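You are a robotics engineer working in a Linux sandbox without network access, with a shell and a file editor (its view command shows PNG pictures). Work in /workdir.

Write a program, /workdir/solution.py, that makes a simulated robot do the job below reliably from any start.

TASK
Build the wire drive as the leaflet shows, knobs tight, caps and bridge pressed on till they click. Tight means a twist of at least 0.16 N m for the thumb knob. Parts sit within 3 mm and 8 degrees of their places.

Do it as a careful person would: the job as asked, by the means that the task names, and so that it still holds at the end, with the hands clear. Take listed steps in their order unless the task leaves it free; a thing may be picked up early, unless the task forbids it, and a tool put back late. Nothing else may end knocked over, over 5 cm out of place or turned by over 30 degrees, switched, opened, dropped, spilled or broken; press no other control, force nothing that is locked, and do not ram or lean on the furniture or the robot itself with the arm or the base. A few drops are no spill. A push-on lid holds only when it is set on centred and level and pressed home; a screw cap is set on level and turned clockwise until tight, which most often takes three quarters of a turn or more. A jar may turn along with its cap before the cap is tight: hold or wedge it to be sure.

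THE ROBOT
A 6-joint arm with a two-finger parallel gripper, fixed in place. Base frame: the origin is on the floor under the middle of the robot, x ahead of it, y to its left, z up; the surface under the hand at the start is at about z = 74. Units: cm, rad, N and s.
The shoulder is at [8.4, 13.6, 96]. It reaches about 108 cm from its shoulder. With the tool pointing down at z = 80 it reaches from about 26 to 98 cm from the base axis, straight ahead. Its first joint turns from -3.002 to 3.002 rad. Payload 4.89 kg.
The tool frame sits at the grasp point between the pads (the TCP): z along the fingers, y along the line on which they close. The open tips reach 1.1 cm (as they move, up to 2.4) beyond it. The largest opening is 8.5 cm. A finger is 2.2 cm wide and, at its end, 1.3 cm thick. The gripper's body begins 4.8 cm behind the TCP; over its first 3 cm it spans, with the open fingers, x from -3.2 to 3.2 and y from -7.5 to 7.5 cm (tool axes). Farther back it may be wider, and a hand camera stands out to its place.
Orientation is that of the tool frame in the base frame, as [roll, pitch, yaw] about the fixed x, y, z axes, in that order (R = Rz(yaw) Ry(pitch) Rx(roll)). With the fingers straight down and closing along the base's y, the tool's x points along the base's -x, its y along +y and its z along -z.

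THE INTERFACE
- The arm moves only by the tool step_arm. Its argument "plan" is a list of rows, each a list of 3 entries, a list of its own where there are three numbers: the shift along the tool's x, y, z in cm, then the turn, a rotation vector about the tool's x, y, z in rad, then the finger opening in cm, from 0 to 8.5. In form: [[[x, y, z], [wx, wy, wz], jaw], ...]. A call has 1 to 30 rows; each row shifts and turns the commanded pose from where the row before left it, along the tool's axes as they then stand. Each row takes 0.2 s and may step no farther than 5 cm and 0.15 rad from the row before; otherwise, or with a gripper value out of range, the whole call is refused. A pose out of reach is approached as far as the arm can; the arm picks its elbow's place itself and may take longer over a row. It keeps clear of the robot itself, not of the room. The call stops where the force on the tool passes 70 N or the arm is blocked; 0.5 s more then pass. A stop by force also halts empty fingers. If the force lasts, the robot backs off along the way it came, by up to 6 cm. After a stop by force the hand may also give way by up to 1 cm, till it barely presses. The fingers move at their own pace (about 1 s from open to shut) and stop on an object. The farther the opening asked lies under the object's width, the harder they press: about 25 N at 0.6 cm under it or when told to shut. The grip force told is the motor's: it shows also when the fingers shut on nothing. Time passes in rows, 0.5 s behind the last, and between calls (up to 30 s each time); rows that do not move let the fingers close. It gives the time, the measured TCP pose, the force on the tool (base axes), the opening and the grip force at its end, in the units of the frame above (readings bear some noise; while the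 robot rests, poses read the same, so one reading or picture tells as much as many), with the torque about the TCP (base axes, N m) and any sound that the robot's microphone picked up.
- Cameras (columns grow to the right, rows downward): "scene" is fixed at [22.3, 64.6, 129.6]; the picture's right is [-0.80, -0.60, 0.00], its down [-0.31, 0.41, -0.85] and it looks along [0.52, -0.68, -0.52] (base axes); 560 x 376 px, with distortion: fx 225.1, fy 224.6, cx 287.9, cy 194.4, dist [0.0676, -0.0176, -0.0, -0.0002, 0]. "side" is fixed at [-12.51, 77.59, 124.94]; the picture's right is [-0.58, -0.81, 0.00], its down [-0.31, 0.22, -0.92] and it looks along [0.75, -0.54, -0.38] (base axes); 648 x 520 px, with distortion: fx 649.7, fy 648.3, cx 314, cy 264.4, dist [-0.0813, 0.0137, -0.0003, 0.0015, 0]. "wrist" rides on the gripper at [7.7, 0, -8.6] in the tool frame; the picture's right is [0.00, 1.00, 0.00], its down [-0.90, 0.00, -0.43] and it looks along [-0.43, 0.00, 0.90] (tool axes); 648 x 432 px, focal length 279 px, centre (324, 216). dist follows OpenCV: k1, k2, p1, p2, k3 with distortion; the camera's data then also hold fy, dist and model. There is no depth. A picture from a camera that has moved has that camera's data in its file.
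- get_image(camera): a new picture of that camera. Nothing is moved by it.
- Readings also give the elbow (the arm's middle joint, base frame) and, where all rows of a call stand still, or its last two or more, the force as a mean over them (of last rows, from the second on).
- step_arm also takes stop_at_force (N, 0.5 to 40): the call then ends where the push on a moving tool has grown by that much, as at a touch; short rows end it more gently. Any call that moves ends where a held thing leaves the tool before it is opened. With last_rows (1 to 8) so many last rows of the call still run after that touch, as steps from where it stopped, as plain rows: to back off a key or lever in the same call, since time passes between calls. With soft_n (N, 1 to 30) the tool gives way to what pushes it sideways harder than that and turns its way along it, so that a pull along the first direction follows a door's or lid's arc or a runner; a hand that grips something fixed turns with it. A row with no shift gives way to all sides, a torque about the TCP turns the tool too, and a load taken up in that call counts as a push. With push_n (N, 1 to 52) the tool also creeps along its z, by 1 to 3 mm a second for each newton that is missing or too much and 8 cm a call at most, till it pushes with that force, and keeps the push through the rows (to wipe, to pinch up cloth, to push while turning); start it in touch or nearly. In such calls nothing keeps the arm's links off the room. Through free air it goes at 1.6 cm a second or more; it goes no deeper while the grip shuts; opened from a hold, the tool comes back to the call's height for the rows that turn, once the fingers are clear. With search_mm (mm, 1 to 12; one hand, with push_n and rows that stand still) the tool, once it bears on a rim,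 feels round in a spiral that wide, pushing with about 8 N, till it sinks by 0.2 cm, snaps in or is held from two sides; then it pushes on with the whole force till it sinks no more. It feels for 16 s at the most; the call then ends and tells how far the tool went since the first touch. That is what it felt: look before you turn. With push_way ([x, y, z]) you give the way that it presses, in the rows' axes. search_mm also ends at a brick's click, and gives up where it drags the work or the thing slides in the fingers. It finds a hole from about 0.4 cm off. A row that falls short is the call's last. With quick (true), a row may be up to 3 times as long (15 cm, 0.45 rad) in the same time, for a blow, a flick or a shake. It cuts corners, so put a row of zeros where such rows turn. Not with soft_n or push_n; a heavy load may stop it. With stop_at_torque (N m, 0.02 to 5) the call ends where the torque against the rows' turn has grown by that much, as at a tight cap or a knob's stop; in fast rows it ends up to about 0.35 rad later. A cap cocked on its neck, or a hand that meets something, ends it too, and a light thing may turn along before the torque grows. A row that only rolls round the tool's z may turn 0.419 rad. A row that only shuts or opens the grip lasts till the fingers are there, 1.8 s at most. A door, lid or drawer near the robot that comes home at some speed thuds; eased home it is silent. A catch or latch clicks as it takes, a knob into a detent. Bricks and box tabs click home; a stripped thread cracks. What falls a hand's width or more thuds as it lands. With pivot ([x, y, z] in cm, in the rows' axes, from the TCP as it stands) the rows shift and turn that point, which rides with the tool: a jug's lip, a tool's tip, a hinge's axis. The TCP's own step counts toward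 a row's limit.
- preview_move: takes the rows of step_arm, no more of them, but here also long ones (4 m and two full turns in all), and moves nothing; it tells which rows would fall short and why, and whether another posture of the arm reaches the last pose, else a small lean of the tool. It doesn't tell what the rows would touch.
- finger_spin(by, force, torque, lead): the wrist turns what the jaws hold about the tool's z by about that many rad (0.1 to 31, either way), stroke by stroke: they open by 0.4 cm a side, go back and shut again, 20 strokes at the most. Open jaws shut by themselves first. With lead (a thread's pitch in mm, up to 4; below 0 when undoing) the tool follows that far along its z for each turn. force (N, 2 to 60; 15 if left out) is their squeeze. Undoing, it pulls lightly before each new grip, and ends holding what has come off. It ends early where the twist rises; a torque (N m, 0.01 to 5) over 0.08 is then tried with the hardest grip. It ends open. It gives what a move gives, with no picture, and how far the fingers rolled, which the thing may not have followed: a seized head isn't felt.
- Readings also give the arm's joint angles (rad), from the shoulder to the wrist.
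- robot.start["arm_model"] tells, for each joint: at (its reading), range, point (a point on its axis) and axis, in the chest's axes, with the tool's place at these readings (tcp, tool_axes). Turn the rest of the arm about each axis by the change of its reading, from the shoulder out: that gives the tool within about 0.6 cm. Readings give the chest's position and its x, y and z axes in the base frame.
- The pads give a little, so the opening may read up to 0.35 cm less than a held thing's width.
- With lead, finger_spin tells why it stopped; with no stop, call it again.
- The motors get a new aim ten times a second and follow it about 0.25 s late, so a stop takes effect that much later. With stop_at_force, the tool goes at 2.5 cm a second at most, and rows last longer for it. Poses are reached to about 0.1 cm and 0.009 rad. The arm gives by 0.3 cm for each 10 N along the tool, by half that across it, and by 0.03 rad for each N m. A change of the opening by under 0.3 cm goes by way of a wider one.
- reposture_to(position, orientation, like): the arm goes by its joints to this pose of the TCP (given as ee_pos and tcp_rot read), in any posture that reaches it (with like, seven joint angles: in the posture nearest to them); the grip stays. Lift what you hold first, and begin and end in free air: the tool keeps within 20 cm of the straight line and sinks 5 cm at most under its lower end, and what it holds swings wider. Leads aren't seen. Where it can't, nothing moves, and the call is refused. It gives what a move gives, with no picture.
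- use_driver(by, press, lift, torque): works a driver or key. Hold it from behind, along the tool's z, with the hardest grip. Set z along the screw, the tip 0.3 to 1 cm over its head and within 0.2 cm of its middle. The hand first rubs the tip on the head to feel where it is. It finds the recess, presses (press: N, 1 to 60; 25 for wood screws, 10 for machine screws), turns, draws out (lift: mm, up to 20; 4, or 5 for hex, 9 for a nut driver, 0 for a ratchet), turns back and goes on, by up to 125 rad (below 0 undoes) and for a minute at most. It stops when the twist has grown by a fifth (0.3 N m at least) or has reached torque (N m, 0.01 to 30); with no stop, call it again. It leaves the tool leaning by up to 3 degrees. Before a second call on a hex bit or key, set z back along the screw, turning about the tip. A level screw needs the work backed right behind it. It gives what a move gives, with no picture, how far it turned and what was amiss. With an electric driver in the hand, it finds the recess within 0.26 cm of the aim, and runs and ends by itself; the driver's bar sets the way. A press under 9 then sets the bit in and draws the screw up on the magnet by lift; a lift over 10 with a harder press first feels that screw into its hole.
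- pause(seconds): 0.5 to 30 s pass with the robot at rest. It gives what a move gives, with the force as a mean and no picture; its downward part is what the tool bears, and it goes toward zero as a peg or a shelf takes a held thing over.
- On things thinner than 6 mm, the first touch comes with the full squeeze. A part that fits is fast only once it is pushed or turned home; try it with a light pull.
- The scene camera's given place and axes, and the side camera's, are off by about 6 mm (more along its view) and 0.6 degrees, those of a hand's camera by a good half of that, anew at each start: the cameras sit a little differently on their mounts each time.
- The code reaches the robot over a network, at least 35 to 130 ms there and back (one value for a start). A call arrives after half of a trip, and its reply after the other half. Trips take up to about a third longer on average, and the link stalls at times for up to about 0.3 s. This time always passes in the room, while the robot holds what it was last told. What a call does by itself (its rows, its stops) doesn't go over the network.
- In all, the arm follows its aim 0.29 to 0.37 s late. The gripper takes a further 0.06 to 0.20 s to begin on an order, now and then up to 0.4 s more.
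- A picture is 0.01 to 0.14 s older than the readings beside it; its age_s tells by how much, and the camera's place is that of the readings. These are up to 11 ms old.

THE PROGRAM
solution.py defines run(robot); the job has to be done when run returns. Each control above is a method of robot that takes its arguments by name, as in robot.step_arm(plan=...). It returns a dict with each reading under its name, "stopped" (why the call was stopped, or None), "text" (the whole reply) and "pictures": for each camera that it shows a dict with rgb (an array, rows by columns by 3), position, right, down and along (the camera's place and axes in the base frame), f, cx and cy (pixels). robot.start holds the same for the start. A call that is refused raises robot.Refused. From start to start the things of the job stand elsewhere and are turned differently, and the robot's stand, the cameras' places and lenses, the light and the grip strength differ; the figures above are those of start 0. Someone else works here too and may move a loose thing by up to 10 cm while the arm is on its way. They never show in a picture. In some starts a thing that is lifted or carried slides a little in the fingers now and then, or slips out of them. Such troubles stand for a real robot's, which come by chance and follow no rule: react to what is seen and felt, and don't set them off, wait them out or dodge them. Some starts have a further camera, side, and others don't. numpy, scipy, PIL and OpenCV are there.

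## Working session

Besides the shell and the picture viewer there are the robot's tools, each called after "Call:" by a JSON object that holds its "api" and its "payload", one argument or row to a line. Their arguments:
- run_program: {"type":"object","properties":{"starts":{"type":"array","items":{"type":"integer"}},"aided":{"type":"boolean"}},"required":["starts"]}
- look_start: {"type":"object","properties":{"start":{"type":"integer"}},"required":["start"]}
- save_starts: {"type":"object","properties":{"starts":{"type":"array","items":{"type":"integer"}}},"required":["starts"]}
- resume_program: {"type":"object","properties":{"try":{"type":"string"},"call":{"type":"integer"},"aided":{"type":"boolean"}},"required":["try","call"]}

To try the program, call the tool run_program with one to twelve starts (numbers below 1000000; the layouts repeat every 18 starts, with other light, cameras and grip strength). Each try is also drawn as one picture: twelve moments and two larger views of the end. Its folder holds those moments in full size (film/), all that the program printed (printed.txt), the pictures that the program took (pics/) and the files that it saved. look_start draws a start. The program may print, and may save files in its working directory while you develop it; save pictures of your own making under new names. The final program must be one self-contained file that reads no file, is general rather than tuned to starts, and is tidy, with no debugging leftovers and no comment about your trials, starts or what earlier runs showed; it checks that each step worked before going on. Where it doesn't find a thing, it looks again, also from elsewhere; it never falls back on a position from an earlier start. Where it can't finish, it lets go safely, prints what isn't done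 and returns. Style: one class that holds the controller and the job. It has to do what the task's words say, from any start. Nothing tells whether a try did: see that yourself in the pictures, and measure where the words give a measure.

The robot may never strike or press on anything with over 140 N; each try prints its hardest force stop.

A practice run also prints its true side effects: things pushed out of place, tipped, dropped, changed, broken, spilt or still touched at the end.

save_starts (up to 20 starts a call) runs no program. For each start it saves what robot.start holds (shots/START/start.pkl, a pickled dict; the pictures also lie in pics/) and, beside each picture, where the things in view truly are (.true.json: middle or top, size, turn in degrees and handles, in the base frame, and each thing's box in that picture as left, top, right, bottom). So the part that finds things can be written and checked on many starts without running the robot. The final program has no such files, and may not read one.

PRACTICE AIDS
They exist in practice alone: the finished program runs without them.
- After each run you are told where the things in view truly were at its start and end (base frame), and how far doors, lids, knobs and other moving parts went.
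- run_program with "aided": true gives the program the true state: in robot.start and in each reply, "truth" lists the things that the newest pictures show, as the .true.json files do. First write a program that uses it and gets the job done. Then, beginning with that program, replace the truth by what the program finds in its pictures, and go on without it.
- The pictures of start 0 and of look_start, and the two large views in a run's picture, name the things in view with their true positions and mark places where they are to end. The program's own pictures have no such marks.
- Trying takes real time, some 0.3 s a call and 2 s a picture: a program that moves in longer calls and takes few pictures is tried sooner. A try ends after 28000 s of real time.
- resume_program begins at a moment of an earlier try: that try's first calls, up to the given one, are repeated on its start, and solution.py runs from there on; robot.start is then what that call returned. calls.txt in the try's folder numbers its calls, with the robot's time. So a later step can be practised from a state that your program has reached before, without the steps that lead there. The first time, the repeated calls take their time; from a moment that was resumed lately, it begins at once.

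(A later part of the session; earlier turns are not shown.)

```bash
cd /workdir && cat dev/mk.sh; echo ----; cat dev/mkresume.py; echo ----; cat dev/tail_log.py; echo ----; cat dev/tail_resume.py; echo ----; cat dev/tail_tumble.py; echo; ls -d dev_bak*
```

```text
#!/bin/bash
# mk.sh tailfile : solution.py = core + dev tail
cd /workdir/dev; cat p1_*.py p2_*.py p2b_*.py p[3-8]_*.py > core.py; cat core.py "$@" > ../solution.py
----
import sys,os,base64,zlib
from ld import *
R=run(sys.argv[1]); call=int(sys.argv[2]); nseats=int(sys.argv[3])
d=pickle.loads(pickle.load(open(R.d+'/snaps.pkl','rb'))[call]); d['work']=[R.view(n).picture|{'n':n} for n in d['work']]
raw=zlib.compress(pickle.dumps(d))
open('/workdir/dev/tail_resume.py','w').write(f"""
import base64,zlib
WireDriveBuilder.measure_arm=lambda b,start: None
def MAIN(b):
    restore(b,pickle.loads(zlib.decompress(base64.b64decode({base64.b64encode(raw)!r})))); b.robot.n={call}
    want=len(b.mounted)+{nseats}
    for _ in range({os.environ.get('TRIES',5)}):
        if len(b.mounted)>=want or not b.open_seats(): break
        seat=b.open_seats()[0]
        if not b.attempt(b.mount_part,seat): b.attempt(b.recover,seat)
""")
----


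# ======== development logging ========
import pickle, time, functools, traceback
np.set_printoptions(suppress=True, linewidth=250, precision=2)
LOG=open('log.txt','w'); DEPTH=[0]; B=[None]
def log(*a): print(' '*DEPTH[0]+' '.join(str(x) for x in a),file=LOG,flush=True)
def short(x):
    if isinstance(x,Record):
        if hasattr(x,'entry'): return f'<{x.kind.name} {x.place[0,3]:.1f}>'
        if hasattr(x,'kind'): return f'<{x.kind.name} {apply(x.frame,x.kind.middle).round(1)} up{x.frame[2,2]:.1f} m{getattr(x,"mark",0):.2f}>'
        if hasattr(x,'name'): return x.name
        if hasattr(x,'picture'): return f'pic{x.picture.get("n")}'
        return '{'+' '.join(f'{k}={v:.2f}' for k,v in vars(x).items() if isinstance(v,float))+'}'
    if isinstance(x,(list,tuple)): return '['+' '.join(short(y) for y in x[:20])+']'
    if isinstance(x,np.ndarray): return str(x[:3,3].round(1) if x.ndim==2 else x.round(1))
    return f'{x:.2f}' if isinstance(x,float) else str(x)
class Link:
    def __init__(s,robot): s.r=robot; s.start=robot.start; s.n=0; s.truth=[]; s.Refused=robot.Refused
    def __getattr__(s,name):
        def call(**k):
            r=getattr(s.r,name)(**k); s.n+=1; b=B[0]
            if name=='get_image':
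                s.truth=r.get('truth',[]); p=r['pictures'][k['camera']]; p['n']=s.n
                PICS[s.n]=dict(opening=b.opening,hand=b.hand,held=b.held and (b.held.kind.name,b.held.frame.copy()),truth=s.truth)
            elif 'pivot' in k: pass
            elif r.get('stopped') or 'heard' in r or 'out of reach' in r['text'] or set(k)-{'plan','stop_at_force'}:
                h=''
                if b.held and getattr(b,'cur',None):
                    hand=pose(r["ee_pos"],Rotation.from_euler("xyz",r["tcp_rot"]).as_rotvec()); h=(inverse(b.cur.frame)@hand@b.held.frame)[:3,3]
                st=(r.get('stopped') or '')
                st='touch' if 'changed by as much' in st else st[:110]
                log('.',s.n,name,{a:v for a,v in k.items() if a!='plan'},h,'F',r['ft_force'],'w',r['width'],st,[l[:150] for l in r['text'].split('\n') if l.split(':')[0] not in ('time','ee_pos','tcp_rot','ft_force','wrist_torque','width','grip_force','joint angles','elbow','chest position','chest axes','stops so far','stopped','mean force') and not l.startswith(('joints allow','stopped in'))] or '')
            return r
        return call
PICS={}
def truth_of(b,kind,near):
    T=[t for t in b.robot.truth if t['name']==kind.name]
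    return min(T,key=lambda t:np.linalg.norm(np.array(t['centre'])-near)) if T else None
def truth_off(b,kind,frame,ref):
    c=apply(frame,(kind.corners.min(0)+kind.corners.max(0))/2); t=truth_of(b,kind,c)
    if not t: return ''
    a=np.degrees(wrap(np.radians(t['yaw']+90*(kind is TENSIONER))-yaw_of(frame),2*PI/kind.symmetry))
    return f"TRUE{ref[:3,:3].T@(np.array(t['centre'])-c)} yaw{a if kind.symmetry<ROUND else 0:.0f} tilt{t['tilt']}"
_agreement=agreement; MARKS=[]
def agreement(*a,**k):
    MARKS.append(_agreement(*a,**k)); return MARKS[-1]
SNAPS={}
def snap(b):
    d={k:v for k,v in vars(b).items() if k in 'aim jaw mount bench tone clarity housing leaflet ground lost_at searches used_grips'.split()}
    d['arm']=vars(b.arm); d['loose']=[{**vars(p),'kind':KINDS.index(p.kind)} for p in b.loose]
    d['work']=[v.picture['n'] for v in b.work_views]
    d['mounted']=[b.seats.index(x) for x in b.mounted]; d['upset']=[KINDS.index(k) for k in b.upset]
    SNAPS[b.robot.n]=pickle.dumps(d); pickle.dump(SNAPS,open('snaps.pkl','wb'))
def restore(b,d):
    vars(b).update(d); b.arm=Record(**d['arm']); b.loose=[Record(**{**p,'kind':KINDS[p['kind']]}) for p in d['loose']]
    b.mounted=[b.seats[i] for i in d['mounted']]; b.upset=[KINDS[i] for i in d['upset']]
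    for x in b.seats: x.frame=b.housing@x.place
    b.work_views=[make_view(p,b.mount,0) for p in d['work']]
    if b.ground is None: b.ground=ConvexHull(np.vstack([b.obstacles()[:,:2],block((45,92),(-35,65),(0,))[:,:2]])).equations
    pickle.dump(dict(housing=b.housing,leaflet=b.leaflet,mount=b.mount,tone=b.tone),open('cal.pkl','wb'))
def wrapm(name):
    f=getattr(WireDriveBuilder,name)
    def g(b,*a,**k):
        if name=='mount_part': snap(b); b.cur=a[0]; log('#',b.robot.n,short(a),'t',b.reply['time'],'cpu',round(time.process_time()))
        if name in('search','recover','examine','search_housing','nudge','search_heap'): log(name,b.robot.n,short(a))
        if name=='set_down': log(name,'up',a[1][2,:3])
        before=list(b.loose); h0=b.held and b.held.frame.copy(); DEPTH[0]+=1
        try: r=f(b,*a,**k)
        except Trouble as e:
            if not hasattr(e,'told'): e.told=1; log('!!',b.robot.n,name,e,b.hand[:3,3],'t',b.reply['time'],b.reply['stopped'])
            raise
        finally: DEPTH[0]-=1
        if name=='study':
            new=[p for p in b.loose if p not in before]; gone=[p for p in before if p not in b.loose]
            same=[(p,q) for p in new for q in gone if p.kind is q.kind and np.linalg.norm(middle_of(p)-middle_of(q))<0.4]
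            new=[p for p in new if all(p is not x for x,_ in same)]; gone=[p for p in gone if all(p is not x for _,x in same)]
            if new or gone: log('study',short(a[0][:1]),'+',short(new) if len(new)<8 else f'{len(new)} minmark {min(p.mark for p in new):.2f} odd '+str([(k.name,n) for k in KINDS if (n:=sum(p.kind is k for p in b.loose)-sum(x.kind is k for x in b.open_seats()))]),'-',short(gone))
        if name=='survey': log('housing',b.housing[:3,3],b.mount[:3,3],'clarity',round(b.clarity,2)); pickle.dump(dict(housing=b.housing,leaflet=b.leaflet,mount=b.mount,tone=b.tone),open('cal.pkl','wb'))
        if name=='grasp': log('grasp t',b.reply['time'],short(a[0]),short(a[1]),'lean',np.linalg.norm(yaw_and_lean(b.hand)[1]).round(2),'' if a[1].rest is None else ('pinch',inverse(a[1].grip)[:3,:3].T[:,1].round(1),apply(a[1].grip,(0,0,finger_reach(a[1].width))).round(1)),'w',b.opening,b.reply['grip_force'],truth_off(b,a[0].kind,a[0].frame,b.hand))
        if name=='check_hold': log('hold',b.robot.n,r,np.array(MARKS[-2:]),(b.held.frame-h0)[:3,3],rotvec(b.held.frame@inverse(h0)),truth_off(b,b.held.kind,b.hand@b.held.frame,b.hand))
        if name=='check_arm_hold': log('armhold',b.robot.n,r,round(MARKS[-1],2),(b.held.frame-h0)[:3,3],rotvec(b.held.frame@inverse(h0))*10,'off',apply(inverse(b.cur.frame)@b.hand@b.held.frame,b.held.kind.middle*(1.7,0,0))[1].round(2))
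        if name=='examine': log('examined',[(short(p),p.frame[2,:3],truth_off(b,p.kind,p.frame,np.eye(4))) for p in b.loose if p not in before and p.examined])
        if name in('lower','lower_arm','twist','ease_down'): log(name,r,(inverse(b.cur.frame)@b.hand@b.held.frame)[:3,3],b.reply['ft_force'],'yaw',round(1000*yaw_of(inverse(b.cur.frame)@b.hand@b.held.frame)))
        if 0 and name in('lower','twist'): log(name,r,(inverse(a[0].frame)@b.hand@b.held.frame)[:3,3])
        if name=='inspect' and (a[0] is b.cur or MARKS[-1]<.8*b.clarity): log('inspect',short(a[0]),round(MARKS[-1],2),truth_off(b,a[0].kind,a[0].frame,b.housing))
        if name=='pin_down': log('pin_down',b.robot.n,round(MARKS[-1],2),r and (short(r),apply(inverse(b.housing),middle_of(r)).round(1),np.degrees(np.arccos(min(1,r.frame[2,2]))).round(),truth_off(b,r.kind,r.frame,np.eye(4))))
        return r
    setattr(WireDriveBuilder,name,g)
for n in 'mount_part search set_down recover study survey grasp check_hold check_arm_hold lower_arm lower twist seating fetch insert press_home screw_tight examine inspect ease_down pin_down search_housing nudge search_heap'.split():
    if hasattr(WireDriveBuilder,n): wrapm(n)
def run(robot):
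    b=WireDriveBuilder(Link(robot)); B[0]=b
    try: MAIN(b)
    except Exception: log(traceback.format_exc()); raise
    finally:
        log('END',len(b.mounted),'t',b.reply['time'],'cpu',round(time.process_time())); pickle.dump(PICS,open('pics.pkl','wb'))
def MAIN(b): b.build()
----

import base64,zlib
WireDriveBuilder.measure_arm=lambda b,start: None
def MAIN(b):
    restore(b,pickle.loads(zlib.decompress(base64.b64decode(b'eJy0vQd8ZGd5/2tsXHASwN61t3ldtvfe20irXXVp1DW996qZUZdWvfcy6r2sdk0x4G4MaBPKH0hIIAVDAgkEMA7XiSH555IAwf+nvO+RbIgvN5frz/M5fufMmXPOjHbm+/6e9ja8f+SZjXfRfzfi+3rusXqD8Z5HQ2XBkqojZns46jwSLAuUeq3RqLUq3vOH5qjTHg7FSqNl9tL4cLznXjoy3nN/yMGHDMcz7mqNJ73PFm+P58X3Zbwv4/0Z72+Le+7tuddRWlXixBfd7ToX7+zg5+/ped+leHZ2dvrb8B9tMu4qjds6kxo+fuWeb3SdfV31iTdvqp+5/8erP4l86eRXS0tVkxPw33/mJpx65BeJ3bD/1yf+K/TJs6+vLnzyoe1vbi1ddeF/92UknGpy3XzoY7WqnDLHi03+fat/u+2PRv7s7bdWv1+98ZmU7xck3PWe//1UFYfb6LnHZ62IpyT8wWsPXi5Zeq3n3mC4LFQa97zfcz++Tc8H3vkmH4Lb/sYnbNv/6+23VKXf+88//Pa2lNUXnn5zQ/GEZvU+zZfajs5+UXXzJ1/aWntfiuqBj6ZU/AqOM5hefuzOV/Sr5d+487//6cOfW/3mws3bmlmNqq9j6c9zvqhX/erbL8z+Ao7L2WHr/5Mnv6v6nW77XpszZPfEPXf33BezWwPWKHzsng++84P3PPybH3vSAxs+99UNf1mTlxBvg6N63l8aDjl/y9u9p5VPd+q9T9eZ9Ifx5JmEO93fvDxwffxzdGv32+F2vKVVcc+Tnp1JD+x+oLbzRPEbKr7e/Z5wWcwbcr/nJ3zl+Wt59zyVo3pF/Xe//DV8MvK9P1aw8oWv/DQ34WXev3pUHCefT/rCl37+2bvO/zd/+J+q6K1fzP/d/mHcH3BaXQHne/9b+MLBb23qPt+gMn9x77HPrbvTodY3ci/9RXGCifev/rE4Tj7//rzxpX+qOP7f3in9ryHvd7vT+9xR+Efr+C03+ljGPXSjV+fvvuuu9P/46Sv3H3prNaPlT2+/+c9/pmq+8e9ne+uTE6zi3jeJezzovf3y68XGO7fvv/lHH/iPf1F99SvP9Ixu/7qqYuqv/rb7VdOdTeZPPffTe36osr7/iaWXf/6G6o3/st9566+0d/6t5vTfOQvfWt3/0L99YPBXX1ntqRja8cGHUhPeOPylosS5f1ldmf2bI/fF/3K1ePDb/zGbmpLwN88+88Qrm95STSUdM38q6c9Xv9z24QvJnzLcSUo49rmdA99Ufdyy+b77/vWfVz/5vTxDtyr5zs+zPHv/erxL9ePtTbvU8JkecP7nROSPT935dPTxjhn7T1Z/+dn5Cwtb/lHV8cejUz9bOZBwKrd0+wuG76iefmDsh09/4k3VvR9sfN73kOaO47MNP3v23Jur+p/fd8548O9X//6DL+/69RvXEv46duzZr33rn1Zfrdv07P/67j+u3nSf/NX8C1cT3ip4+9mtX35hNesPgvsz/vGtVevdXwt87uzhO3/8mUdrTeerVK78v7z4LbifP/nE9l+1XT91Z2ll/2dWNr2ymrv7G0u933pLVT0y/fOn7+TceeHRR/wNn3ljtfHxD+z+t8wfqr58+faPZ9QbEr4nPp/v8uej+vfZD8889bdJCdniPp/h+1T97DuGB/9p29kEcX6VPP/DMz9rP/jBgjv3zfHr/5bPp0qyvF76sfGiO/9ifNlw95e/sfo9U3RT9Wf/ZfXJr7U8W/qvd93p3vbwxz4U/u7qN+/qn7rse3P1m/Ob/2Pnt3YlLO584M+rKt9Y/aNo9Kk7sz9cbZyZ0N39DwkJkxc++fnrv/jB6srzyVNlb7+x+oXAL+75QfuZBHHdVXndV3/544mMhbQ74n2uivetKujtPlOQfPjOsbf5c894ld6f6kFj/9MvfSXhDv1bfrAs5nSY3VFvSSxujO97r+/et/f84qPGsbdU9xs2ntyzMnhp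n6Pjl52OL6ze5Qh/f9t3/kp1faLsEyWBwc/I78rKp563jda5Lslvjzhe+U7K892VZgpdfPWN1d/lu/de9/dbv9O/eZ7/h+v85nXvSnIlXvz0D/8/39+fXax3zc6/rvqa+P994nOUZxD7V+Vx4nP+jHz+b/ru+dz8v49/5t3X/X3dn7wvcf3VB951f+++//vf9fxr/z/fnzhu9cGu2czzVR/5DF9/Qbm+2H9JHvdmt/rLL5w0viKff/fx/5P7cwKmwrFSs/W3YQoZDje6eXSw2Dh8b17Cyjce+tgXH8xI2FRX8NjbL8EMAL9wD8Sc1qjd44zBtA4mh9FgHGeJ77dZY//dtABPiROs6o2bE2po0KKKXH7wtaW7NHzK+8IuVwzBSfzf4r/now/+xQEx37i3JGDFCQc9te/nFzfeW/26mBrcW1ZS4oyKp/oqkzY8kXBdzlJcME8Vz9ya23Vgw2SSPF9F1BuTl4qU/+quP3p7p3yRx4pQpGf+77PtGbHT5/iZsp57A+EwvD/4gaE36/fCgRkP9NzrilqDv+1t/8Yf/Te+zNee+IOvPvqCOuE3/pjiv6d/Hfrlz7509F3Prx0nZ2W/yx+95/1Ba9Qv3tnQtaSW70TeFp/hAw74NKwhu/ywNllfP1T07FnxiTzgrLQGvSGnI95ZBm/cM57xAc/E/+Td/qrjB+pvvPTuidTacZ/3vvbh1J/u+r28W888v5VHDtxKatz1a36jnmXeWffx9/3D26+e5vfnuS3f1oPv/bY+94u37vvYr2HGY+t4+76SIeWbdvfn/+3Tf7uUnfAo71etiuOUG/qzsgf27z955/f5tk57hxLnrv7nO9/WTy9b/vWvf3X+3W/rvvd+W12+f//x3dk/XB356U+1C6++odz2l8zpb/lPZSQM8/7VTnGcfL5470u/bCvd93v9ayW89oOT+/7zXX+tv+mqc/z46+fe/bbuf++3db/6l6Hbz39x9eJ9H0zRd76l3PbTFWOv/lxVkCD2q+4Tx8nnM756Z+R5Vc7v9W29duCXCeHaX73zbX32808fudFy8v/lP0Lz0F8cGev+zmpXWU7h/ctvKn8tzbzltdd2qRN6ef+qRRwnn797Q+0/7JxL/r2+rS9l3Tu3J/8X73xbT/3wT//r2+GL735b/8OfjL7/GDo09Hfv/musHXfxztzcKwn/3W3/z96WY/rLpXWJ7/pHeOLEojFm/I2/1r3v/bYMf/HNcMkf/+Xq8Wj15wrG/0X5a7z+fccv7/psYcIJ3q+Sx8nn/6C3xWEY//3+tb6c8LOu+5fe9bb+4WNf+K/Pf+3Uu9/WA/+zv9aRr/zBn77vn//7H/hV28x9+zXXfq9v69ltS8bqf377nW9Lfd3Xnh37jb/W+9/7bTnHI3/vz3h99Wu/Xv2T+P9+XbW9+SuFK2PjYqqVlyD3i+NUu25WO67kTYipYkaCmJq9e+q4+s3n/i1s/fXv+rYy7vYsp9T/lHfivTt73l8RBnKLeccDJeGYt9QbDuGOlAR1aGP191OeSUlI3InOqOWUBG1g37//Sb/B2XNv1Ov2lNJhqn8unLp8/5czUla/PeiJfvLJL6aoXI+ry83fegbO7ghX8MlWX9vx9R9ZEjtTVn9Stjv5wZXMFNXfjTTet+u7R+Fk1kA45ObDvriaWv+nQxfgZNrnvl7b8mLK6pv/sKz60Ve2O3ve54qnJET8J/G/nrvtlfColN84PKqCR35+Y3A+t9Mci6eoVtoP3v2HaZ/uuSfqtv3mJCrrk+/L6rg74552ciyVHV/vIKz9bQ7Cqw1f/8O7loaD8/2+8Q5Xf72ltUxT7c8tsafH3JkNsYKeev1Yp32yxzHT55rtdc31oc0PeOb63fODnrkBGLvn+90LA54F3gkGAzis30Vj2tPvnutDm+0Hc80N4PHwcHHQN9/vBZvr98CRC3BCfBWeZ6YXL4dXxJd4Znqds71O2E73Oqd68Wam4ZZ6HFNd9sku+0QnmG28wzrWYRtrt421WUfJ4i2WkRbcjrZaRlvMYCMtlnizGR+2wlPmeLNxtBW2pmHcaR2hA0bgqVZ8OZyKzwM7R/Ek1jGycdrCMWNtdjjPWDsM8Bi4FtgobUfogJFmy2gzHGzj19J18SGdxzbaAgPbeJsdTwiXa7NNdDjBJjucU51grskueJvwUbhhO93rnunzTve44CF+IGB9ntl+L2/hzzfXBx+jdxaO6fVM4fEefG0PfHTeGRijuWfgePES3+yAf7bPN9vvn+n3TffBfh8ZPIsngZfAU3AAP8Tj8c8EV/EtDAbm4Ck6frrPM0NX5MtNdLmmejwTnfQuutzjXe7JHs9kNzzrm+r1ovV4J8G6cedkl2eiC7beiW4vHAnj8U7cjnW6weJtznirc6zdPd7hARtp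g7FrtN0NFm91jHbAAQ48ps0z3OoabkMbanEMtToGm+2DTWhDzY7hFtdgs3OwyTHQYO+ts3bfsDeUmqNezWS846/+4ouv/dVXn16eroj6NPkZSarT507uu3Bq7/UrRwozz7uMyTGPuiqYX1tS2BArbq7QtlRqWyp0jaWapjIcoJVrW8o1reXaJjigtLi5XNNcAaZtgj1wWGkxbTWN+JQWXtgY0zREiuojRXUlBfWRwhslefXRgtqSvMpATqU/p9IHllvhVcOgwpdTFYT9edXBgqpAPtxGVQitOlxQGQTDQTXswQPQakL5cBJ8Cb4qn4+hM+TCnopAXplPHXNnR5wZIUd6yJ4RsKb5zak+U4rPlOwxpdgNKYXqhITLJ8+eOXbh/OnLF88nJaoyUpNzszO0xfkGfZHJqGUzw9agMRo0JgOMdfDQYtBZDFoLjA30lF5j0hcb4SX6YjMcpsc9Bn0xGDxrNmosRq3NrHdYDDaT3mE2OC1Gp9XksBrA7LC1wdgEW6fViDttRjCn3ey0gRnxKYvJbjbCa+FydP5ig7bIoCvWaQp0xYXFhbl56szEK5cP7Ntz8MDexKuXMzJTryRc3n/wyOZtex/edODhrUce3n58w/YTjzxx5tEnzm166sLmHRc277y0aWfC5n3ZR5PKMx2LmuhLRSUv5QWez/U/n+d/Pj/wYl7wxdzgi+rAC2A5gZdyAi/nBl6GrTrwSk7w1Wz/K+muT6YapwosHXZnhc/tDXicQZ8z4MVt0O8KBTxg4SAwyBMJe6MhXyTgiYX9OAh5oyWBCIzJIkF8tjQSiJX4YyUw8MciftiWRnFPaUmAzI8WCeBrw74oHhkojQThgEjQFyWLkJUEvZGQLxzwwiD82wzOQCfxhwNup0XnMOVWhbR9dbZ4M/40jbfaJzrgB9Y50w0/I/ArBD/L8HPtXxgIzA8E8KcAfxD4Nwd/guAHYWHAv9DvWxoMLA0FFgZ9i0N+2LLB+OZwcHk4cDMeRBsOrMSDYLdGQvBwOR5YHvYvx/2wXRryLw36btJ2acC3OOBbHoIT+hfR4LDAIu70Lg56F4d8C0O+RXjhsO8mWNyPNgIWoC2YD84JPJrudo232yc7ABkevMkBL91A4BbcAFro9kgI7wRfGFgZDZLhSVZGAsvizPgU3uEIGI55Dx4zGlimLRy8MhK8PRa6PRa8PYr29FjwI+Mh2N4a9eNOHIRujYVxOwpjvIp4uTwhDeCKPhqE5vt8090e+It01RjqIwVl3uyoK706lNNZo423WaZ6nMhlpK2bbRbpDAPY6ZgH1PY6BYsHkMtMWHEw7eeXzPY5lTOwLQx65wjlRHCXfBVQG8E924NoRkb3CYPbYDoDl6d77GBA5Iku5rINEdlupQEhtZVw2WwZQy6bJJoFl3kMUEZYE3bhIRIWnqLXjrYJLiPoWy3jbYhX2I630plpO8pIZewivgm4zURkeij24JG8tTKakfUIaLSJdrvgcqdzEnDciWieBigD5rrg/QJnXdN97mmYrvQxoAnKA16wacS0F2HdCx81IZih3IevgodwJHNzhg1eKDjrA2QTmn0Kr+cGGMQ+RjZs5/AwN3/vAMfzuBPZPUPIJi576KJ43SlEsxOtE22yG7kMLGZDRgO110F5fN1WMX< truncated 2495155 characters >L28kEmhb9AIDepJZo1rErDJAbOGdpgyy0oGrsek7Wc7yJkpT448AqCcBE0sthhl74EPcPrjSxaexcLWcbnw3jTfs75elARzGw3tV8vliLis9bIc0nqF0Kw8rkYZXlE4t03URr9f+R0EbRvqCczvUtqYtkHkW3SyzIGy3Vrp3ebkuhb16yuzwbPPrBx89T9P/f2V859oyWy4rCWz0sAuf7b/yudvXlJp85tK0tb1ls6dgc6Ky18fRpLFkXJDGxJmBEuhWL5X0L0sKMrzkY3jBFuPMJDlHYNptrh/QPn5CMbhlvHNQR7FVxY4Jhn7DhrX3184DDj2JQ96pQx817QLAj1+1XWWyfcd97WsVj7b+j2jmsvjcl8ge53iaGD0ZvijHqIEDiQ0Ij5b6w983d1au39RjpK+8j2+ptLLjz24bPIxufOj1cu0OHvn/pV3bl84duHkwf0v/3qHBlXUI8Nl72BHhsiRT37ZYSZzmBPe1AnG8lW5LBBXBFDQvdbACIVlr/yqCwuyY4z6HUY5B+5HMUQ2C+4QKVU4b1tMxqBty3FZL0SeYM7BGTefHNHyeiLQLKvf79AZ2xw40cRWwdQEtzZZTkjGtvmylMzJYDjoMI91EDJVezgrtRZomPe12Xa5r0hEIO6bvxksRHA5amemIOu5hZctOSay163wWHmZjFv7B6r+RSne0xhOg0mYLJuEWRC59ILdPBtQaZJ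oYoV7eGoR3aWKWW4tptYBVyplpGi1sqg9dv/h6ThCw7AbFvvYeEKPSmfYZGFKiwjjpanByoqnLVtoBSwymFvBkhnuH4bOK95b9ioy1Za1VMezfGVptG0+XpXbWb48FVDOBaC3KwcMsmgdJUtdPIGueUK1lOCypU+yWw69ktmeuBcKoRlt/Ng6n3ad7498EyXv7wgCJZSu5IbRqSxbtggtM08Lmi/iMk265l4+I+zYAqH4oHqZwl+FfzWClXvkmJVcNDGenvgIGxX0HMXynl2zx3fO5BtlW2iB472m0y1gSwseUZesbJC+Wk0WblX45NTlGzERiNRn3oW6dBHpWOFW10pZtrVVNrE5k9Kdd7WqDZxet+G0LiqXtcRj1xoyIvPNZnOJIRGRSnS7WYksyj0tPtI9V+WXjbxsY6nbJIgNOWUuFc4Gyjk8Rh4BZZTS8gRruQ9KTWnvVyvRa1BAcwBiXKPM3Dvxx/uBXGcem27k5RFa5UUvBe0fVhdxLSIBWy5QdQPleqWBhh52Pqx/paDgDqoGqkyNm5wEpDL50YTmuqAz6fGNGrEYmF4t3a+BV1ADNFeTYWs+HjyxI3/h94///eB/nT7+mpbMJ1Eyk5stuHzKhFSKy58f8PUmYVrQ+cbpQ97QXqMDGK1FlIANINM+ttp8wYDrqo2Dfwh2mhy8fvPuTzffDUxseURHvUpO3iT1i6lMpRZxiIY0XGZ/GzmPqpAS5JV1e2vt9oUj3104fFvXEYLyXUFtmmlfxqDZFNbrFFWBoY2u++WjqKzx1YsonKH2IpiyzpUXcfC1eA74glK3hT0DcPn+JaK5LsNiud1ad1wmykNHBon3D1ffga+4mrHAXe3ota8On/14/0dvv3xo72//85crk0y2ZNiVuT9eHLVL5KtOQjtrg+bA36DesIvzWnnLspFeLPqwC4DmxVK9vNiqV+O+yawU9/manv5gy8bKJac+nE3BWiSET/F8l10lCNgN4nJTEVk/7XX0iPQUqC7Kg4LLWR6P0bs22bKuhKCMCprjZiNmW+2srOweT8NA8KBhgpJOFZc7BfO5ZEZtk2XH65BSDd9s868O1mfyjVGvrbhcQuRH7piV6IKVzDTkdGYXe9qkZCs6Mw7Smtv9MGuGmbZf6MyiREF5BJMoym3SWI6z4rLWwikEzhj76uQ3czIYE5EQr8DUAIyb+y6C7tGpcqlIr0gceYsUyOWliNBM9y3MmrFmKU26lKEtVeQsXZrKHUAzloDy6nxMRIYViaMzoBlrvL1ggGeeHJ0FV3BWzWwgk/gtew+5nmcW2ksziqEbqGropymb0JSeIxhxxYrciJqmGbMtgjmJRnGZ5Sa71lOz3Y6KEEn1JxFczsG7G5Ib5sOCDtxCuoH0TmimIGt1njy2Y/Lk7qXd2yfyU+RzFYxECMo9SAZ6vl/topWN/Sou+3LpblTkM8wRrfyZdKkCIsOBBHUWny9bbbSbqnZbU2hGE0xK5gpIFwh2BMvLNEHaxWqgl1XXMIteacoM3ZCgDHmPWTJIYjOBd8dao3v5vNh0B+orojtJDpqN/EAmNpw2h4bLQbzMR8x4pO+jMetUE5TLNTIYpM2CHuYaKE+gaEX9AosH5l/UAECzUm7QeDAEzvJ75bDLxaeGHbWCry6dKde1XtCFwhlMML1SVRqsrAsaQFVNGFp1emhH6Iqb9tmpXyyxbTaBoYMzvmrk28gnQc5r2cvt2pb+5qn5gZd/9fGxl85+su/8p6+f/0QAep8Ss0/uv3QqCJxB0v5sv7a1PzsgVTOdvlA4a1LzTY2DPPwdZs3K/mLhfNG8r937620SwAR31K0LLls/36TfpiqP6C7CkvnhNdNSGVW7GOkaLqMDvFn0xoH+d5TWtf79llTKgsICzUdksZutM2VAsImkrhCRFXadHgYJFTEXj9+9ZDWyYOh9F2WzFVDKhuYAXZGUximenLXJWCswwPFqW+t3LqwRkWlYimJZgdtwGYfozsXNb8+tf3NmbevUm1+8/9r7Gy+svfF/Xn3h6eee3fXUbkEqwT4zv2WBTGdsw1+jZmmZnDwicOi4XYbOUqHzVYZVxcq8SkCVRZ+QykPsY9PAkz72JblE18xyDY71OW7c548MiryMsIPtW3B5AxoB5VGASoE5jgK0Kv7klxv0NeExxFVknC9P2MpOzV3EF6BZR8y5lMzaom8zx4rUdNoCu29S21XJ9K+GYNkvNWGaHIyvTQAeB/q6ycfkz+QBXCiXyY7I4Y6ctsN+O9C/PXmWqihLflT81YuSGS+YlsoNxHyQZ1NpFstaI8eolGPZnjXlVj2+0h5VVA7NOvqk3nlmdmEY82U9u03tgknvC7ZtGdxAJ2rGWACqNKBweclTJDBxDi7WVDCpq8YUTeaJlJOC1GOplKV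kXp3b2o62ts6dl3P6h8jtdpiJbTPZVOaccMdoAVN13Iro8TXRwfqAcjOby6NwY+1MAlJmpKNCF8YkR1qCqLWIHY1+kBh7qQtLTxM99UIcBg0/rWqe2d9ok+VMflybFuUUUgVHa6WWQVi9bRbv2jaSYnkPcFnrZU0jbQxKoKylluMy1YJt4LKcBU0MJbutmpw+SBvv0KsTkyC4iHj7WulJevpU2MFWLK5olDn7OVo7LyrW0AcvCqNkHyhTxRyjXubmWSp0fbBbJ4FTVVHaNRpYE5sfS4sd167OyIkQIfMU5XP333A5jJWpmUL5jEfceEQ+59q1NqmymX2RX10maYfcK0bhYLNRCsPqNwee7R5srl0qHjRTbXMGg0VJryMI/EifQdsOFSmNsdWBDaFOmasE6Ara3QrN2BHp0KrlenMTg6AAbzeZCK9wTxF0G22QNijZLTS3zUymBVxu17KoI5+cHSvpnp35879V8+3P3nsFuVSvM9Z561NFZy4DaAydBZp19PzFm+BsW9WsSc1fa+GsVfM5eHJixEzNFDMslD599W1iNG2+4INN08u/08SDOQ4PCz6zyYphGxK8QY7aumQjZsiWoXi6ZFCIWlj1UHdKrWxArfK0MX02uARze40kbf6TQAl62HqocPHg0fs2Md+873NzD71Cr16K3EtHWSyT7E3aGOlnuje4sHb3wtqd80e0dtZKWdM9Hl555/6Vt7/fOnrr7PrVLw9/fWLfR2+/dPTNPxx45TcvP/+LZ/9j9Yldo52r6k6fx62YjvSDQpqkiOkNHE9J7nlkeZft5YJiBOCOhl35OHm9bK3YxcVQ8C2gpw1c9j55yeY6hFKF5GUD6ATOYOao42JqSrQCKA+AyzZc9mYdQZmKe9JQh4Lp2sdOiMI5i2XolzlxVlY2JsspR8zayhZojlK5dOjv1nYBNRzJpBzAdUZxOe159dpPi+iNnkNhP9BdgrVC5kJmmvOj/JcTuREOYPnQFdBcAS4P2j4jdlxOe65uNro1i2W6IbFDmJVDqYLA2RiwYWqsoCwrj9sjjRseBFzmovOVJSFiEExFz3SkniSgivU5JPWhMwMaYvKsyO+iQccyDC1XjJ4tAG3lMxefrJJqqJiXp/KckSxMmelVIv/UYlOrYI3PyLfJWs5X3Xx7uyuddb5MtTIG3GbJBRMVGpIzv8ycEgfmym57Thsx9yfuyaklsM+UUW7DSdtI7Pa0ICWD3NvUykzEmKl/ixusQVpFzTjkP+q0llukVzt8F3+EN8ajHcvZnt2zpx6bP75zsnNFau1IPk4DSxO2JnZX4VXN7nrtRgBlq39xOkhdTCYJL/U9DiKt7akyQ3ma1nRYiiIVHaPgFF4EPodu2EKzXmFSjDG+UD67w0lRLLPF7WPoQsgAaA5hpl3TFJhU2exBAiiHMCmSHwjKZezm5GXsaik3/hp6aWxSZW9ZF+IpUzaZuMncsIfOCgNb2zrV/V4zmHOyyTBwOxfOneHJ2RYYVd5pvcqDVsFxk52M4LISb2q6zRFEJjMWtbNqw61eblT9/arSy4t+axxM9KD9BMQvAtkrRiqj4XazXmaCyXsqv9so6co5uH2eSMn8zJ7pay/88oP1F04f36vZkR+9ppnOn2p2JGfNF225uvmzAxd1+nzgsrLCNJqZ6HzzjEGz2n9pQ/vonS1BSVVL3bvMVCldD65anpSs+xAdq3OXGmDCD5PD2WtH6TrygE3sq5sczrKkZVtYURJTYNp/sacdjEQoVVZQVkBEvbxFFLbqmCisKiowxMjTxrR3PVDL7gKauQG4X0qQDCUzB9MFQGOqzkIYbp+cWW/4Czq+6zdu3r5w9OaZ9eun1y6cfPOz9199f/3Pa/t+L6XxH3+765mnlnbvyHesZsvzZDaLJ5NIzgKTKg/apcFKm0TryCa8BYUppeqWlOOkWyIAq/9Go16Ue+UebPinfJz68MhKPHpJOZlxMWWO3Sw39p/uzvC+Z8DpHOY+PCmQT0EJs/JbWhiK2Yi5VuGnVL4aDXsjxC6ziT2GCed4msOE0+bLVEiZYMr8OeMUXeLUXME7dCCMlZCplx3UHc6sToJDdS8JOmVvL4TYjlA4B08SNh8G/XazWSsfuAKdF21vI5fWxLO6qP00Lhm2BOrJqQ3AIXrUjLTo0XIBDW3YdQYfksLZW0E5jbVYBjp3MEHusc85Ua9OpR9PCzKwMpbBl2YAk/qTTMePWHqG6nKJ6maVM5tmmUadK0tx8NAWUNalo+eEHDBU1mBV0S9LHcDSZSRlsDqWunhFW9OZojPa1NusTDY/k+3bRqygycRG1pX8lJiBFGgaW6UcIh4UNah8UWlqi3p5dIS66FEjt0L/ooJ3veT9Z9N6a5PfAqzVJ80dTccQL2vPnIon9MOxmLp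oUuigGafAmY+HHElAc7JrdfTUE8tPPbbENEY5PvIWDz1EGLhcN1MdBWhtYvMKT7oFjCxqfc9eUfho6rhZ+UItubyrFXxbJ0FWJqNSXoSmAcii4CJQUiMoQ4Gom22OQWN0dKl9xvKpq82XG0NvZbObbXwSx2VSMgRYQzpq7tSvko7AHjGqfGY+2Ng74ZE0ILh5jORx39THeknplidl2N63I3e3HvY9PYppU15HD12J3O95mOyj6VHlETOhX10UGkRbBeIqFaNyDJV7o57ANQPlCu4v4v5inVVzvcLxMdC20sHsuKVt7RqFJ7LRUl8IkHgAzehp+8RZcbzF8bSyVeUaNcn6K1P1/Nk+j5/Ynv3xNzs23vj9F++/ev5jjXg+e+K1cx/v1drZ0PkNa27DsZPoLNDsDW2F5uunD8FS+zAtRzBuXrtj0Hz0jpmNHA3VpRqAXNy4I0Ap8HqFaVMmcFaEvWbQXG5fa8sayMjy8/b5w99fWNPeMunTlzceXC5MsGntFQTLj6xL7LEb9UupYqWv3rPcDSeG8auqlkK1fmWDnHBYqazdvqBeZ/cKZtdmKKvvubQKhLdjVHDLHTkg357fuPLl4dMn9n149MWN/Voa/+WPe373q+1PPT7buSrVRLq0FE9nspLpLJU1GqFDSzh2FmLAZQ+q6FpkUty1xz0WOfNcQkK2PN7WellKusXKo7QlNrGrVZ2NRoHUPXCYs7yqlhPA5Acp9MelxrXbdLfc7E5/vTK5Qj+rVg5oB1v5Kvhw4sOsJUC/24qjfl5IooyVLbd6ZwRWtnqMxEHFTKPOTFvZEezL2ijYzUJBjb86jRjeArlVoL3MjbwM9dwVPPFknDCaL7FSubHRTU4cdbvdRq22WBTIDs2L+t+CnNSy90CJ4TGOcZnCGiy/fHxMf7DY6KxZ8AW15wysWscUlSGPGDSzN951aB4aLqPXaq1abWKr/UjhD2lAY7NUelGGjq5GLbO3DEMwQjPlzCsOxGBrx4baMytI3V86CqNhDostkUpDmtJV6JpX4AwmuExHERpxs1jmlBlCafO6hFVXxOZnEjPIuxV5lcdwbVuawdQ12B31QrULdxGbp2uoU8bnUNNNdFZopugJUrKYtf+Su49aNxum2ZRLGzq7zZpbpA7mRepTtHv7WEBZiuVd2/Lt2n+IMSC2E6Hfe2S+jF5o3XqkdWNctJyvaxd8L8egU66UQbxmHOwKTmHrYFf43yILZyWNgBhsbnhBv2y20haVWC6lDZ3ZfdLPsDnXmVTBquNs4BIDAnTPMtTUp4465Z7JpjyiwpVTztwrrDsHVEKxfe1Q23qE0FKmfuGfhVTZdFItHx8r/7NPbpslQirvms7kZGX3YDP4bxsbFadIvQzBSsUPYgWQLQjr4+aqm3oZNMs7AioXJFGAZpqp1gstqgK0XDWUUYb2YIuSK5TMjBqRHQv2t9HqPNm5kjzzxOSNl/7j5N//qjmSJ147c+JVqZpROGsFzZ72FnraWi+fYk8b3DAwwa5+qUFU6qqNmEhZ3wo6I5qZ4qnvtzZkcWJLY677MOZS9w9BSaeHwb+LE9tNUJ03HkKRRF0VkFdqZNUjg2vNhrDZeRFDydym4uk++tXUI3POy8byHSRR3qNtCB65HypxlsaXvBa+suHFNWpqfTX2yde/PXfo+pcHrn6x/+aZg99vEeudYi1VvJuP/XDtnYfX3r17+djtraO3zq1f/fLQ1x/tO7754saBP7z6wjPPPfvYM0/OH9uhkbUr83Q2FSBOZku5rOksm85yrCxLB0Z7Hnj7emjCKEumgN+mfG4tqLGYinYNlEs+V4Knch3AvhrTZGDxoje76rVF+SxFmk+hQyUwrjsh+jBm1jMY2jxTkmKm3PHQlqJeLkja3ovrqhs8OIoNr5fl80yppgr65ErVigTO8hhwrBJmuTNRc+zEDL7GAGXTSZlXNjrbSZ7FCmRSL+tcTF0KlWnWqgkuD6GSSD2ZwqHWymT7PYcdg2b3+6LZYOhsm4E2mg+yRZezT/Ywi+WquWJcOrkG9jsCE2zclRw+KfAE8obQCtbODGLODal7FLXlaTGMJgnWBsSWLTUwnVRu2T0sma1BjeQFwIcNlCeZeYJ5HSq/SWcEyZU7ZfWXPeiQMQ2hXjbYncUhOREUbkttdtsQZXGvmG8n5tHL2rLetmwio5WpYL2CsmK0RWNoZMa2Weq6aUsunpujtfqbTUZDDijzFMS8YTsMSaPSxJBvlvaozfGj75FGfZqK0HqLxpsBl2meWZhtWuxFmJhrH0A91qSChncKfUX4+iMLwqYneXcSYqRGOqx/bMd4z+7p7u2jnSvZNh3WDwWbDJcRo8Y+dhjrsC+KQozZglArwGOKJN5mo0LgbrlbBZU7OhutSWWnqijWZQQ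UqC0q6N7QNUjRQQfNrfrAwRfFuA6U+xAyD1hEd+vBQHvgGZEWU55aRnmeeI3sxHgdN2d9q535peKrA2J0Dh8Sw2KSvqwfzjmOzsIiGly7VCq2C4u1r2Mf27mFiGmjfFze8ux1/buYecEku5Bo6VWz2rkwxhGgXDVcBl9ONSmq/6ZiRf+rklCH2jnYbAY3MBiCLVorW9+ginvC1E255tBc13oZTiP6ntbROTRcluu243KsBrnz5Kndo7/96amP3n7xzAkFYsHls4DmC1I1y4JLp1mOyPrUOtuXPkPgBQbNygpD4MX10wdvaIKzLtiCCUAf0cjmLYEzFM6XHYKvqDlnaHE/oJ+2lpmbzobS9QPkSJwss89sJOqLaxAar927eOT+pTV1/DBxMdD58gaFxg/g4gV5MoVRG2RkcRjtL0hds7Wy79vomQ+Wyu1ici1bjsM3Tr957Yv9cvvtucPKNNs6Alhnr/5tKf+/3zr63YWj179eO/vxG5+88/LfDz+/9oZ2qp/77WNPPznfvWO0upLNl6Q6TmezzLB4aTSbj2VNZyNZs6XRdJrJNVlRwz+BsYmCu14sW2iUxS47iGSlKOEgxeUd+cDLZlt7MhXgMrleiwtygnfadbMikQo9shFe6uTqEFmlJwiKFIMzJ2Bz8fRx0bQrGpRa2RYIprKyRf8c0+lTEoLEll47FiSCSFlweTzJZbGtnTsrWxdhehQnuS5ys7MsStnH1hpfC6iO8isqGsGMC7gJkRg/DbJ0GnuMY2RqMrZMy0csDz5pBtl8svJFBZprVWPQoUJBw7CyIH+ROnKbNqoX3DWDPwldREy87BVxXqqp3ZnTpNayhXB/pMHUwDeasAT2mbI8MgupFjTEBs1JQHmSmYc2eU10JhEoAS63OS2lk6RqfqdJQOEV2GLPwQHzGTSkwR5ejAGxVsQsq9l/tkQn71qvmKt2wkqZuLyCiTP50qtLplk2KZP2kFmoRmRcj3GLi3/PSQttNGObsQUaqvGFXPYnGY0foSmT26RbRmdCc4h5oqbbg5+Kzj9dtSH+MhOV4AbG2T23Rjkk5Bz6297G2g7a5xdcfnzneMcKyHIYl+dJF+qAlhGwIYzCbZMpCd7BrvFijl1rza1CFhuEbG+Euktkha6bOK0WBFm02MN/FbupoI3Kwtk4SOREKWyFJHRAMHGZTLAQw8SJs+638QH2Lk2Pb4d5jKQmGcjMS7YL/n+v0AZasJpnnqaDcsiFD6Z7nhTfVQJYMNX0POjysIxfMueQ3iOipzA0t2k+Ey4KE2xtgNMEu1F/ZDpP3TfO4sViYWCvuxou0N3lyFOVVjeXTsZShFurhYP3Gq0U5ZYNc219mzOn2YzINUo+2NNc9n7x8kSbUYLLT+zM/vr8kyeOvfi1g/IZLFTNe899vPf8J3L72nkB6JNmDnbxlN5qQxv+YJRQoacNdfPXh26cPsici1sKzWtSVN7GksKZ6HyP/WSNhtwkmco4zz6QJTSrWJg96ksbxaz2kjacFZoFjrVYPvJvuPzDNVM9h8BHnw67qZc7irDvTbR1hpiNp+FGcgSjZ+WPBb0V/ilbDtl4HPz27EHtqAugY48BLN745uz6lS8PnT7x+oljL228+YfXX/rV87977FdPzffsnggcrywLFktdLLdaGi8tj1AjCyKPZsuT6Xw8ETheGgGaBZIi4rKNV9ihNe/NgnkVOf8qtnEwxLnsPpXyF3DxN2sRDFbM5V5O+XZbRY4EdA9I6oYcGfKgOPeJrEFtuBwq4hBdGvsOwZKn0NnmVEiAjHxvc6hDz4dTZjoqKC5L/ahj5ZxiqPEko5cIkJpG2dbEZnpFarPmOJd/asO/BR6p/j6ya23UFnrGRG2ZFacbUFtUhJPi0hIl28CRB82EzH5UY5/gKwu9A19iOUOVLMcRXg9Wada7pgzZrQvh7Wmy5bRQTlk0ZMiwINGLfAD3GeuXlUHjtE8XEfSlDY7RXyVwFGNQrZERY2FaZqctEamtXqZdp5bSWhKqSdfUY6Scjazb+Em8YvHE0bIHI6rr5rK1oGnaaRpkBVmW0iofltsVHSirTkpxeSmj8FktR9A237Ey4k+kxegYwuQJi6yEWtd+jqKMQYRhXBhAGdI29vY77nXWYeoH/avNoUtuR31EV+s0mY1uWqWZMcvI6Nnu+20dbMvFoEIqs59iUikVo/UoDGcvYnWeCi7v3p4LLq/MzFVMXlB+ScdlJVpwsqwpCRhxWu3Gigx6ZBCHVKfQ4BNq1SJJgU1U0pCsKIPHV41IUll0fC6qPoXnBXmmbAMIWO7A0wiI1vdieeC3SGRrDDUIskMfPGVKuA8ngbhU8/adLBE0zuFTXeaMhSBmC0JlQU1E5qY3Akk1esRhuOvpye2hh1OQUGoVsbfiOcf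v0SffiF5tlzBrx16OuUIkZFA172OD5eXTPReNYr9NYFXsrtNpQUEZAY5mNlJrOqcL1GtcVzF9xpvCxUuEQnML82Wis+qkWnWdssU9uufJR25FS+bkse3pS8/t+fDYi2c+ev3sR6+e/ei1rz54hdAsGC3/FFw+/7EuZWuHifMpY2sbJezUAa2d4UByA8YjN88c/ubMYYHmby/IOvLt+bXvNIhqTaF5C81hEw3BIuwSQ6nWAdYbqioyfpcvnfya5pfmHpgjKzQ/ADrfvyzguKbQfHXjx+vBXuyoWXCjv20m2HpnkyNjGyKjX/39BVbH6klC8OW6s3UYuHyYIix8dU3++d35Q7z95szB66ffuvrlwbMf7/v03ZffOfTckX2/ew36pmee0tJ420o6n2tpjE61VsdLgsLzfL4ylju6lrVMnmBNlwWa88ksn0yzNB3IZ9XVAUZNJPOKLRprLFsscjeNg3tVN4AyL/uh8goTT3DG5HW0cZREhTOkpR+GKtiGyx2SMdhTKnJnDJQDSQNfUgvuFl8t8fBW+Svks8ryvA57Onjy16CZwjStLfv2dppGbGKzClbBFG4Fl0ejLA8OnEBk5lnoc+ROOsT+QUBZE+HlHJTPvCAmnWzln5mn0RWhjY6znOcGrw/fk3Q8n7pjLYjEtMycTScey8XwGl4reIRDEGRIZzbdUxq4Zy5PBj07C+9LYfhp35g7+wuiKmZnGMiqVYiCBdjXuUUGE5E1aiFDRqTbZYeEBSByNweLDLjcZU0dwqGW4EdNew0mWLG7Gxw/dHGIPPO8SDfT3rZsnW0SwIDOuVbKIGYr12ueQxSckAym9l8qcLaUZEVGcwvp0TYKChoQ5FCgQTFkKUJ0cyLnITX3VKteoSZTaB5T050rHBORM/kq+wMgort15zBsZqjyBsudjqNq+4lug1Gvx+SMpdptIKk7CKyosZKL6q5t+c6VTKoexWVItOTXyGLIEzRMjaootZVgweUS/grVsqzd6rC5dr9rPqdGXGDVHBAZ5ZjJfIyHrYMVFspmTlAh+QEEpE6Lbd4WvKpM50sUJuOLQuaBdbOpd4aowTs/wekrXDQyUxb0R242+2+eYGU3EvMkoR4BYkBQ+8w/MAYolxra9GoI6Tx06ewMB5ZPwZQo3VdYhJzx2cwjxT05OfLowUWEXeu6z5erer/GpIBKCZQVl5UEhl6EvBfu/YU9kl7EqJlqOtEaYwh5gpqT470z2VoNOyhsrkwzJdDcrlcFlPvthlxqxulgKp+6DDK90UB2v7tX0xf/uOfDzZfOfLRPUFgK5K8/fPWMrr9xyizL0PmTvcRlemhfPGmgfOnk/ssnD1w+pfqpy58LQO+/biRtJYPdPCvrkNzeOqfr2/NHvjt35Pb5I7fPHdHp8/k1zaJSKbFBc1gMq4KIeO0elvau9Y66c6BqXruvDe21AM33r6w/vLrxw/XCWNuCq6SC1rnz+kOfXEPFTHA3nTJ+qMLu7fOH7hg0H4bSSm4P3SEoa2rGEcFifZqC8uHrpw98dfzl4+t/XN/761eff+K5X68888ToyZ35rm16mZrPk6V5trScL62Mp3Opjse6AMS4HfGRGe7PBJHnI1tLI0GlOB1EUScaFmLhEhB36fMcjKyZMuwEYza0zQ3SLTKQZh71RgkFC7jiZUO2lcawaHAihwETO9KkgdlMmbbb/LlghbmZLXxBB5b5yJOXJLE01kf6Pdnsq15aBZXkMTbhn9C00Bz15x90kzTKcvqHCC5ryOMYpC8WzpbL7LJle6TA5S54X6yX1ZhLrmxSzw46SDPXqwoMqM1CJITmaA/ZB+ImajaANkpbMbIPjqZqthCxKFZm9SiLRmr/K8dwME6lpB0UHTwLsOgZAU9rdpNBZbTR9gmy4j4vVmGsHBeyKQuMjtq68YiaSsxO26PMUIaIMPM+tlXTgBXopIZoC/dzs85Wc848budwDJukvZmiT6QLE1XT7dJSG5UsSNq2tF4WmNals7DlKa0vo9WV1L00MyIy1/aVsaKzILIZfaCPPc+2qzmnhkJK3b0MhtUIIhpew8uRW9R6Z4wcgkG0qm57rYSWdHhfMICGH1rcxl8HRhzJwMTlvAerNF0jZCXPxraZWYLtNjcwslHR+levkPqg5TtTgZXbVieYfSkoM2dqRFXacD6OZNOyY57ukC0KiuWZvoJ+l+KyyhOUYg1EJomLLaOau95py7patWt4rbpgkG01cjF9dvZRDTZfGIOqugetbNgSYEbqrE4fOoOXSNmU1ZUFBIfFIDbLWLTwF86aE+oNgbzYOHWZZ5Gm/YSUCdYC5Z0nnsmptNmPeIlNQ1q3n+398zmjavzj63+898lvBBn3zRbPHL/XPPX5mc++Pv7BP97+xxN7q3tre+t7F/Yu7q0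cv1c/88Xp41/j8Yr8r3b8zNP/H5rUPvY=')))); b.robot.n=374
    want=len(b.mounted)+1
    for _ in range(5):
        if len(b.mounted)>=want or not b.open_seats(): break
        seat=b.open_seats()[0]
        if not b.attempt(b.mount_part,seat): b.attempt(b.recover,seat)
----
def MAIN(b):
    b.survey(); rng=np.random.default_rng(int(abs(b.robot.start['pictures']['wrist']['rgb'].sum()))%100000)
    order=[b.seats[i] for i in ORDER]
    for seat in order:
        b.cur=seat; log('#',b.robot.n,short(seat),'t',b.reply['time'],'cpu',round(time.process_time()))
        try:
            b.fetch(seat)
            p,hand=b.free_place(seat,seat.kind.rests[0],seat.kind.rests[0])
            for k in range(50):
                a=rng.choice([0,PI])+rng.normal()*0.4 if seat.kind.symmetry<=2 else rng.uniform(0,2*PI)
                ax=p.frame[:3,:3]@np.array([np.cos(a),np.sin(a),0]); c=apply(p.frame,seat.kind.middle)
                h=pose(c,ax*rng.uniform(1.2,1.5))@pose(-c)@hand
                h=raised(h,b.bench+rng.uniform(4,10)-lowest(h,b.opening+2))
                if b.reachable(h,3) and b.reachable(b.over(h),3) and b.clearance(h,5,b.obstacles())>3: break
            b.travel(h); b.release(2.0)
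            try: b.lose(seat.kind,c,'test drop')
            except Trouble: pass
            b.picture(); log('DROPPED',[(t['centre'],t['tilt']) for t in b.robot.truth if t['name']==seat.kind.name])
            b.attempt(b.search,seat.kind)
            twins=sorted((p for p in b.loose if p.kind is seat.kind),key=lambda p:np.linalg.norm(middle_of(p)-c))
            allseats=b.seats; b.seats=[x for x in b.seats if x is seat or x.kind is not seat.kind]
            for p in twins[1:]: p.mark=0
            for k in range(3):
                if b.attempt(b.fetch,seat): break
                b.attempt(b.recover,seat)
            b.seats=allseats
            if b.held:
                b.picture(); log('RESULT',truth_off(b,b.held.kind,b.hand@b.held.frame,b.hand))
                b.set_down(seat,seat.kind.rests[0],seat.kind.rests[0]); b.upset=[]; b.used_grips=[]
            else: log('RESULT FAILED')
        except Trouble as e:
            log('RESULT trouble',e); b.attempt(b.recover,seat)
ORDER=[9]*7

dev_bak_013
dev_bak_021
dev_bak_024
dev_bak_029
dev_bak_031
dev_bak_036
```

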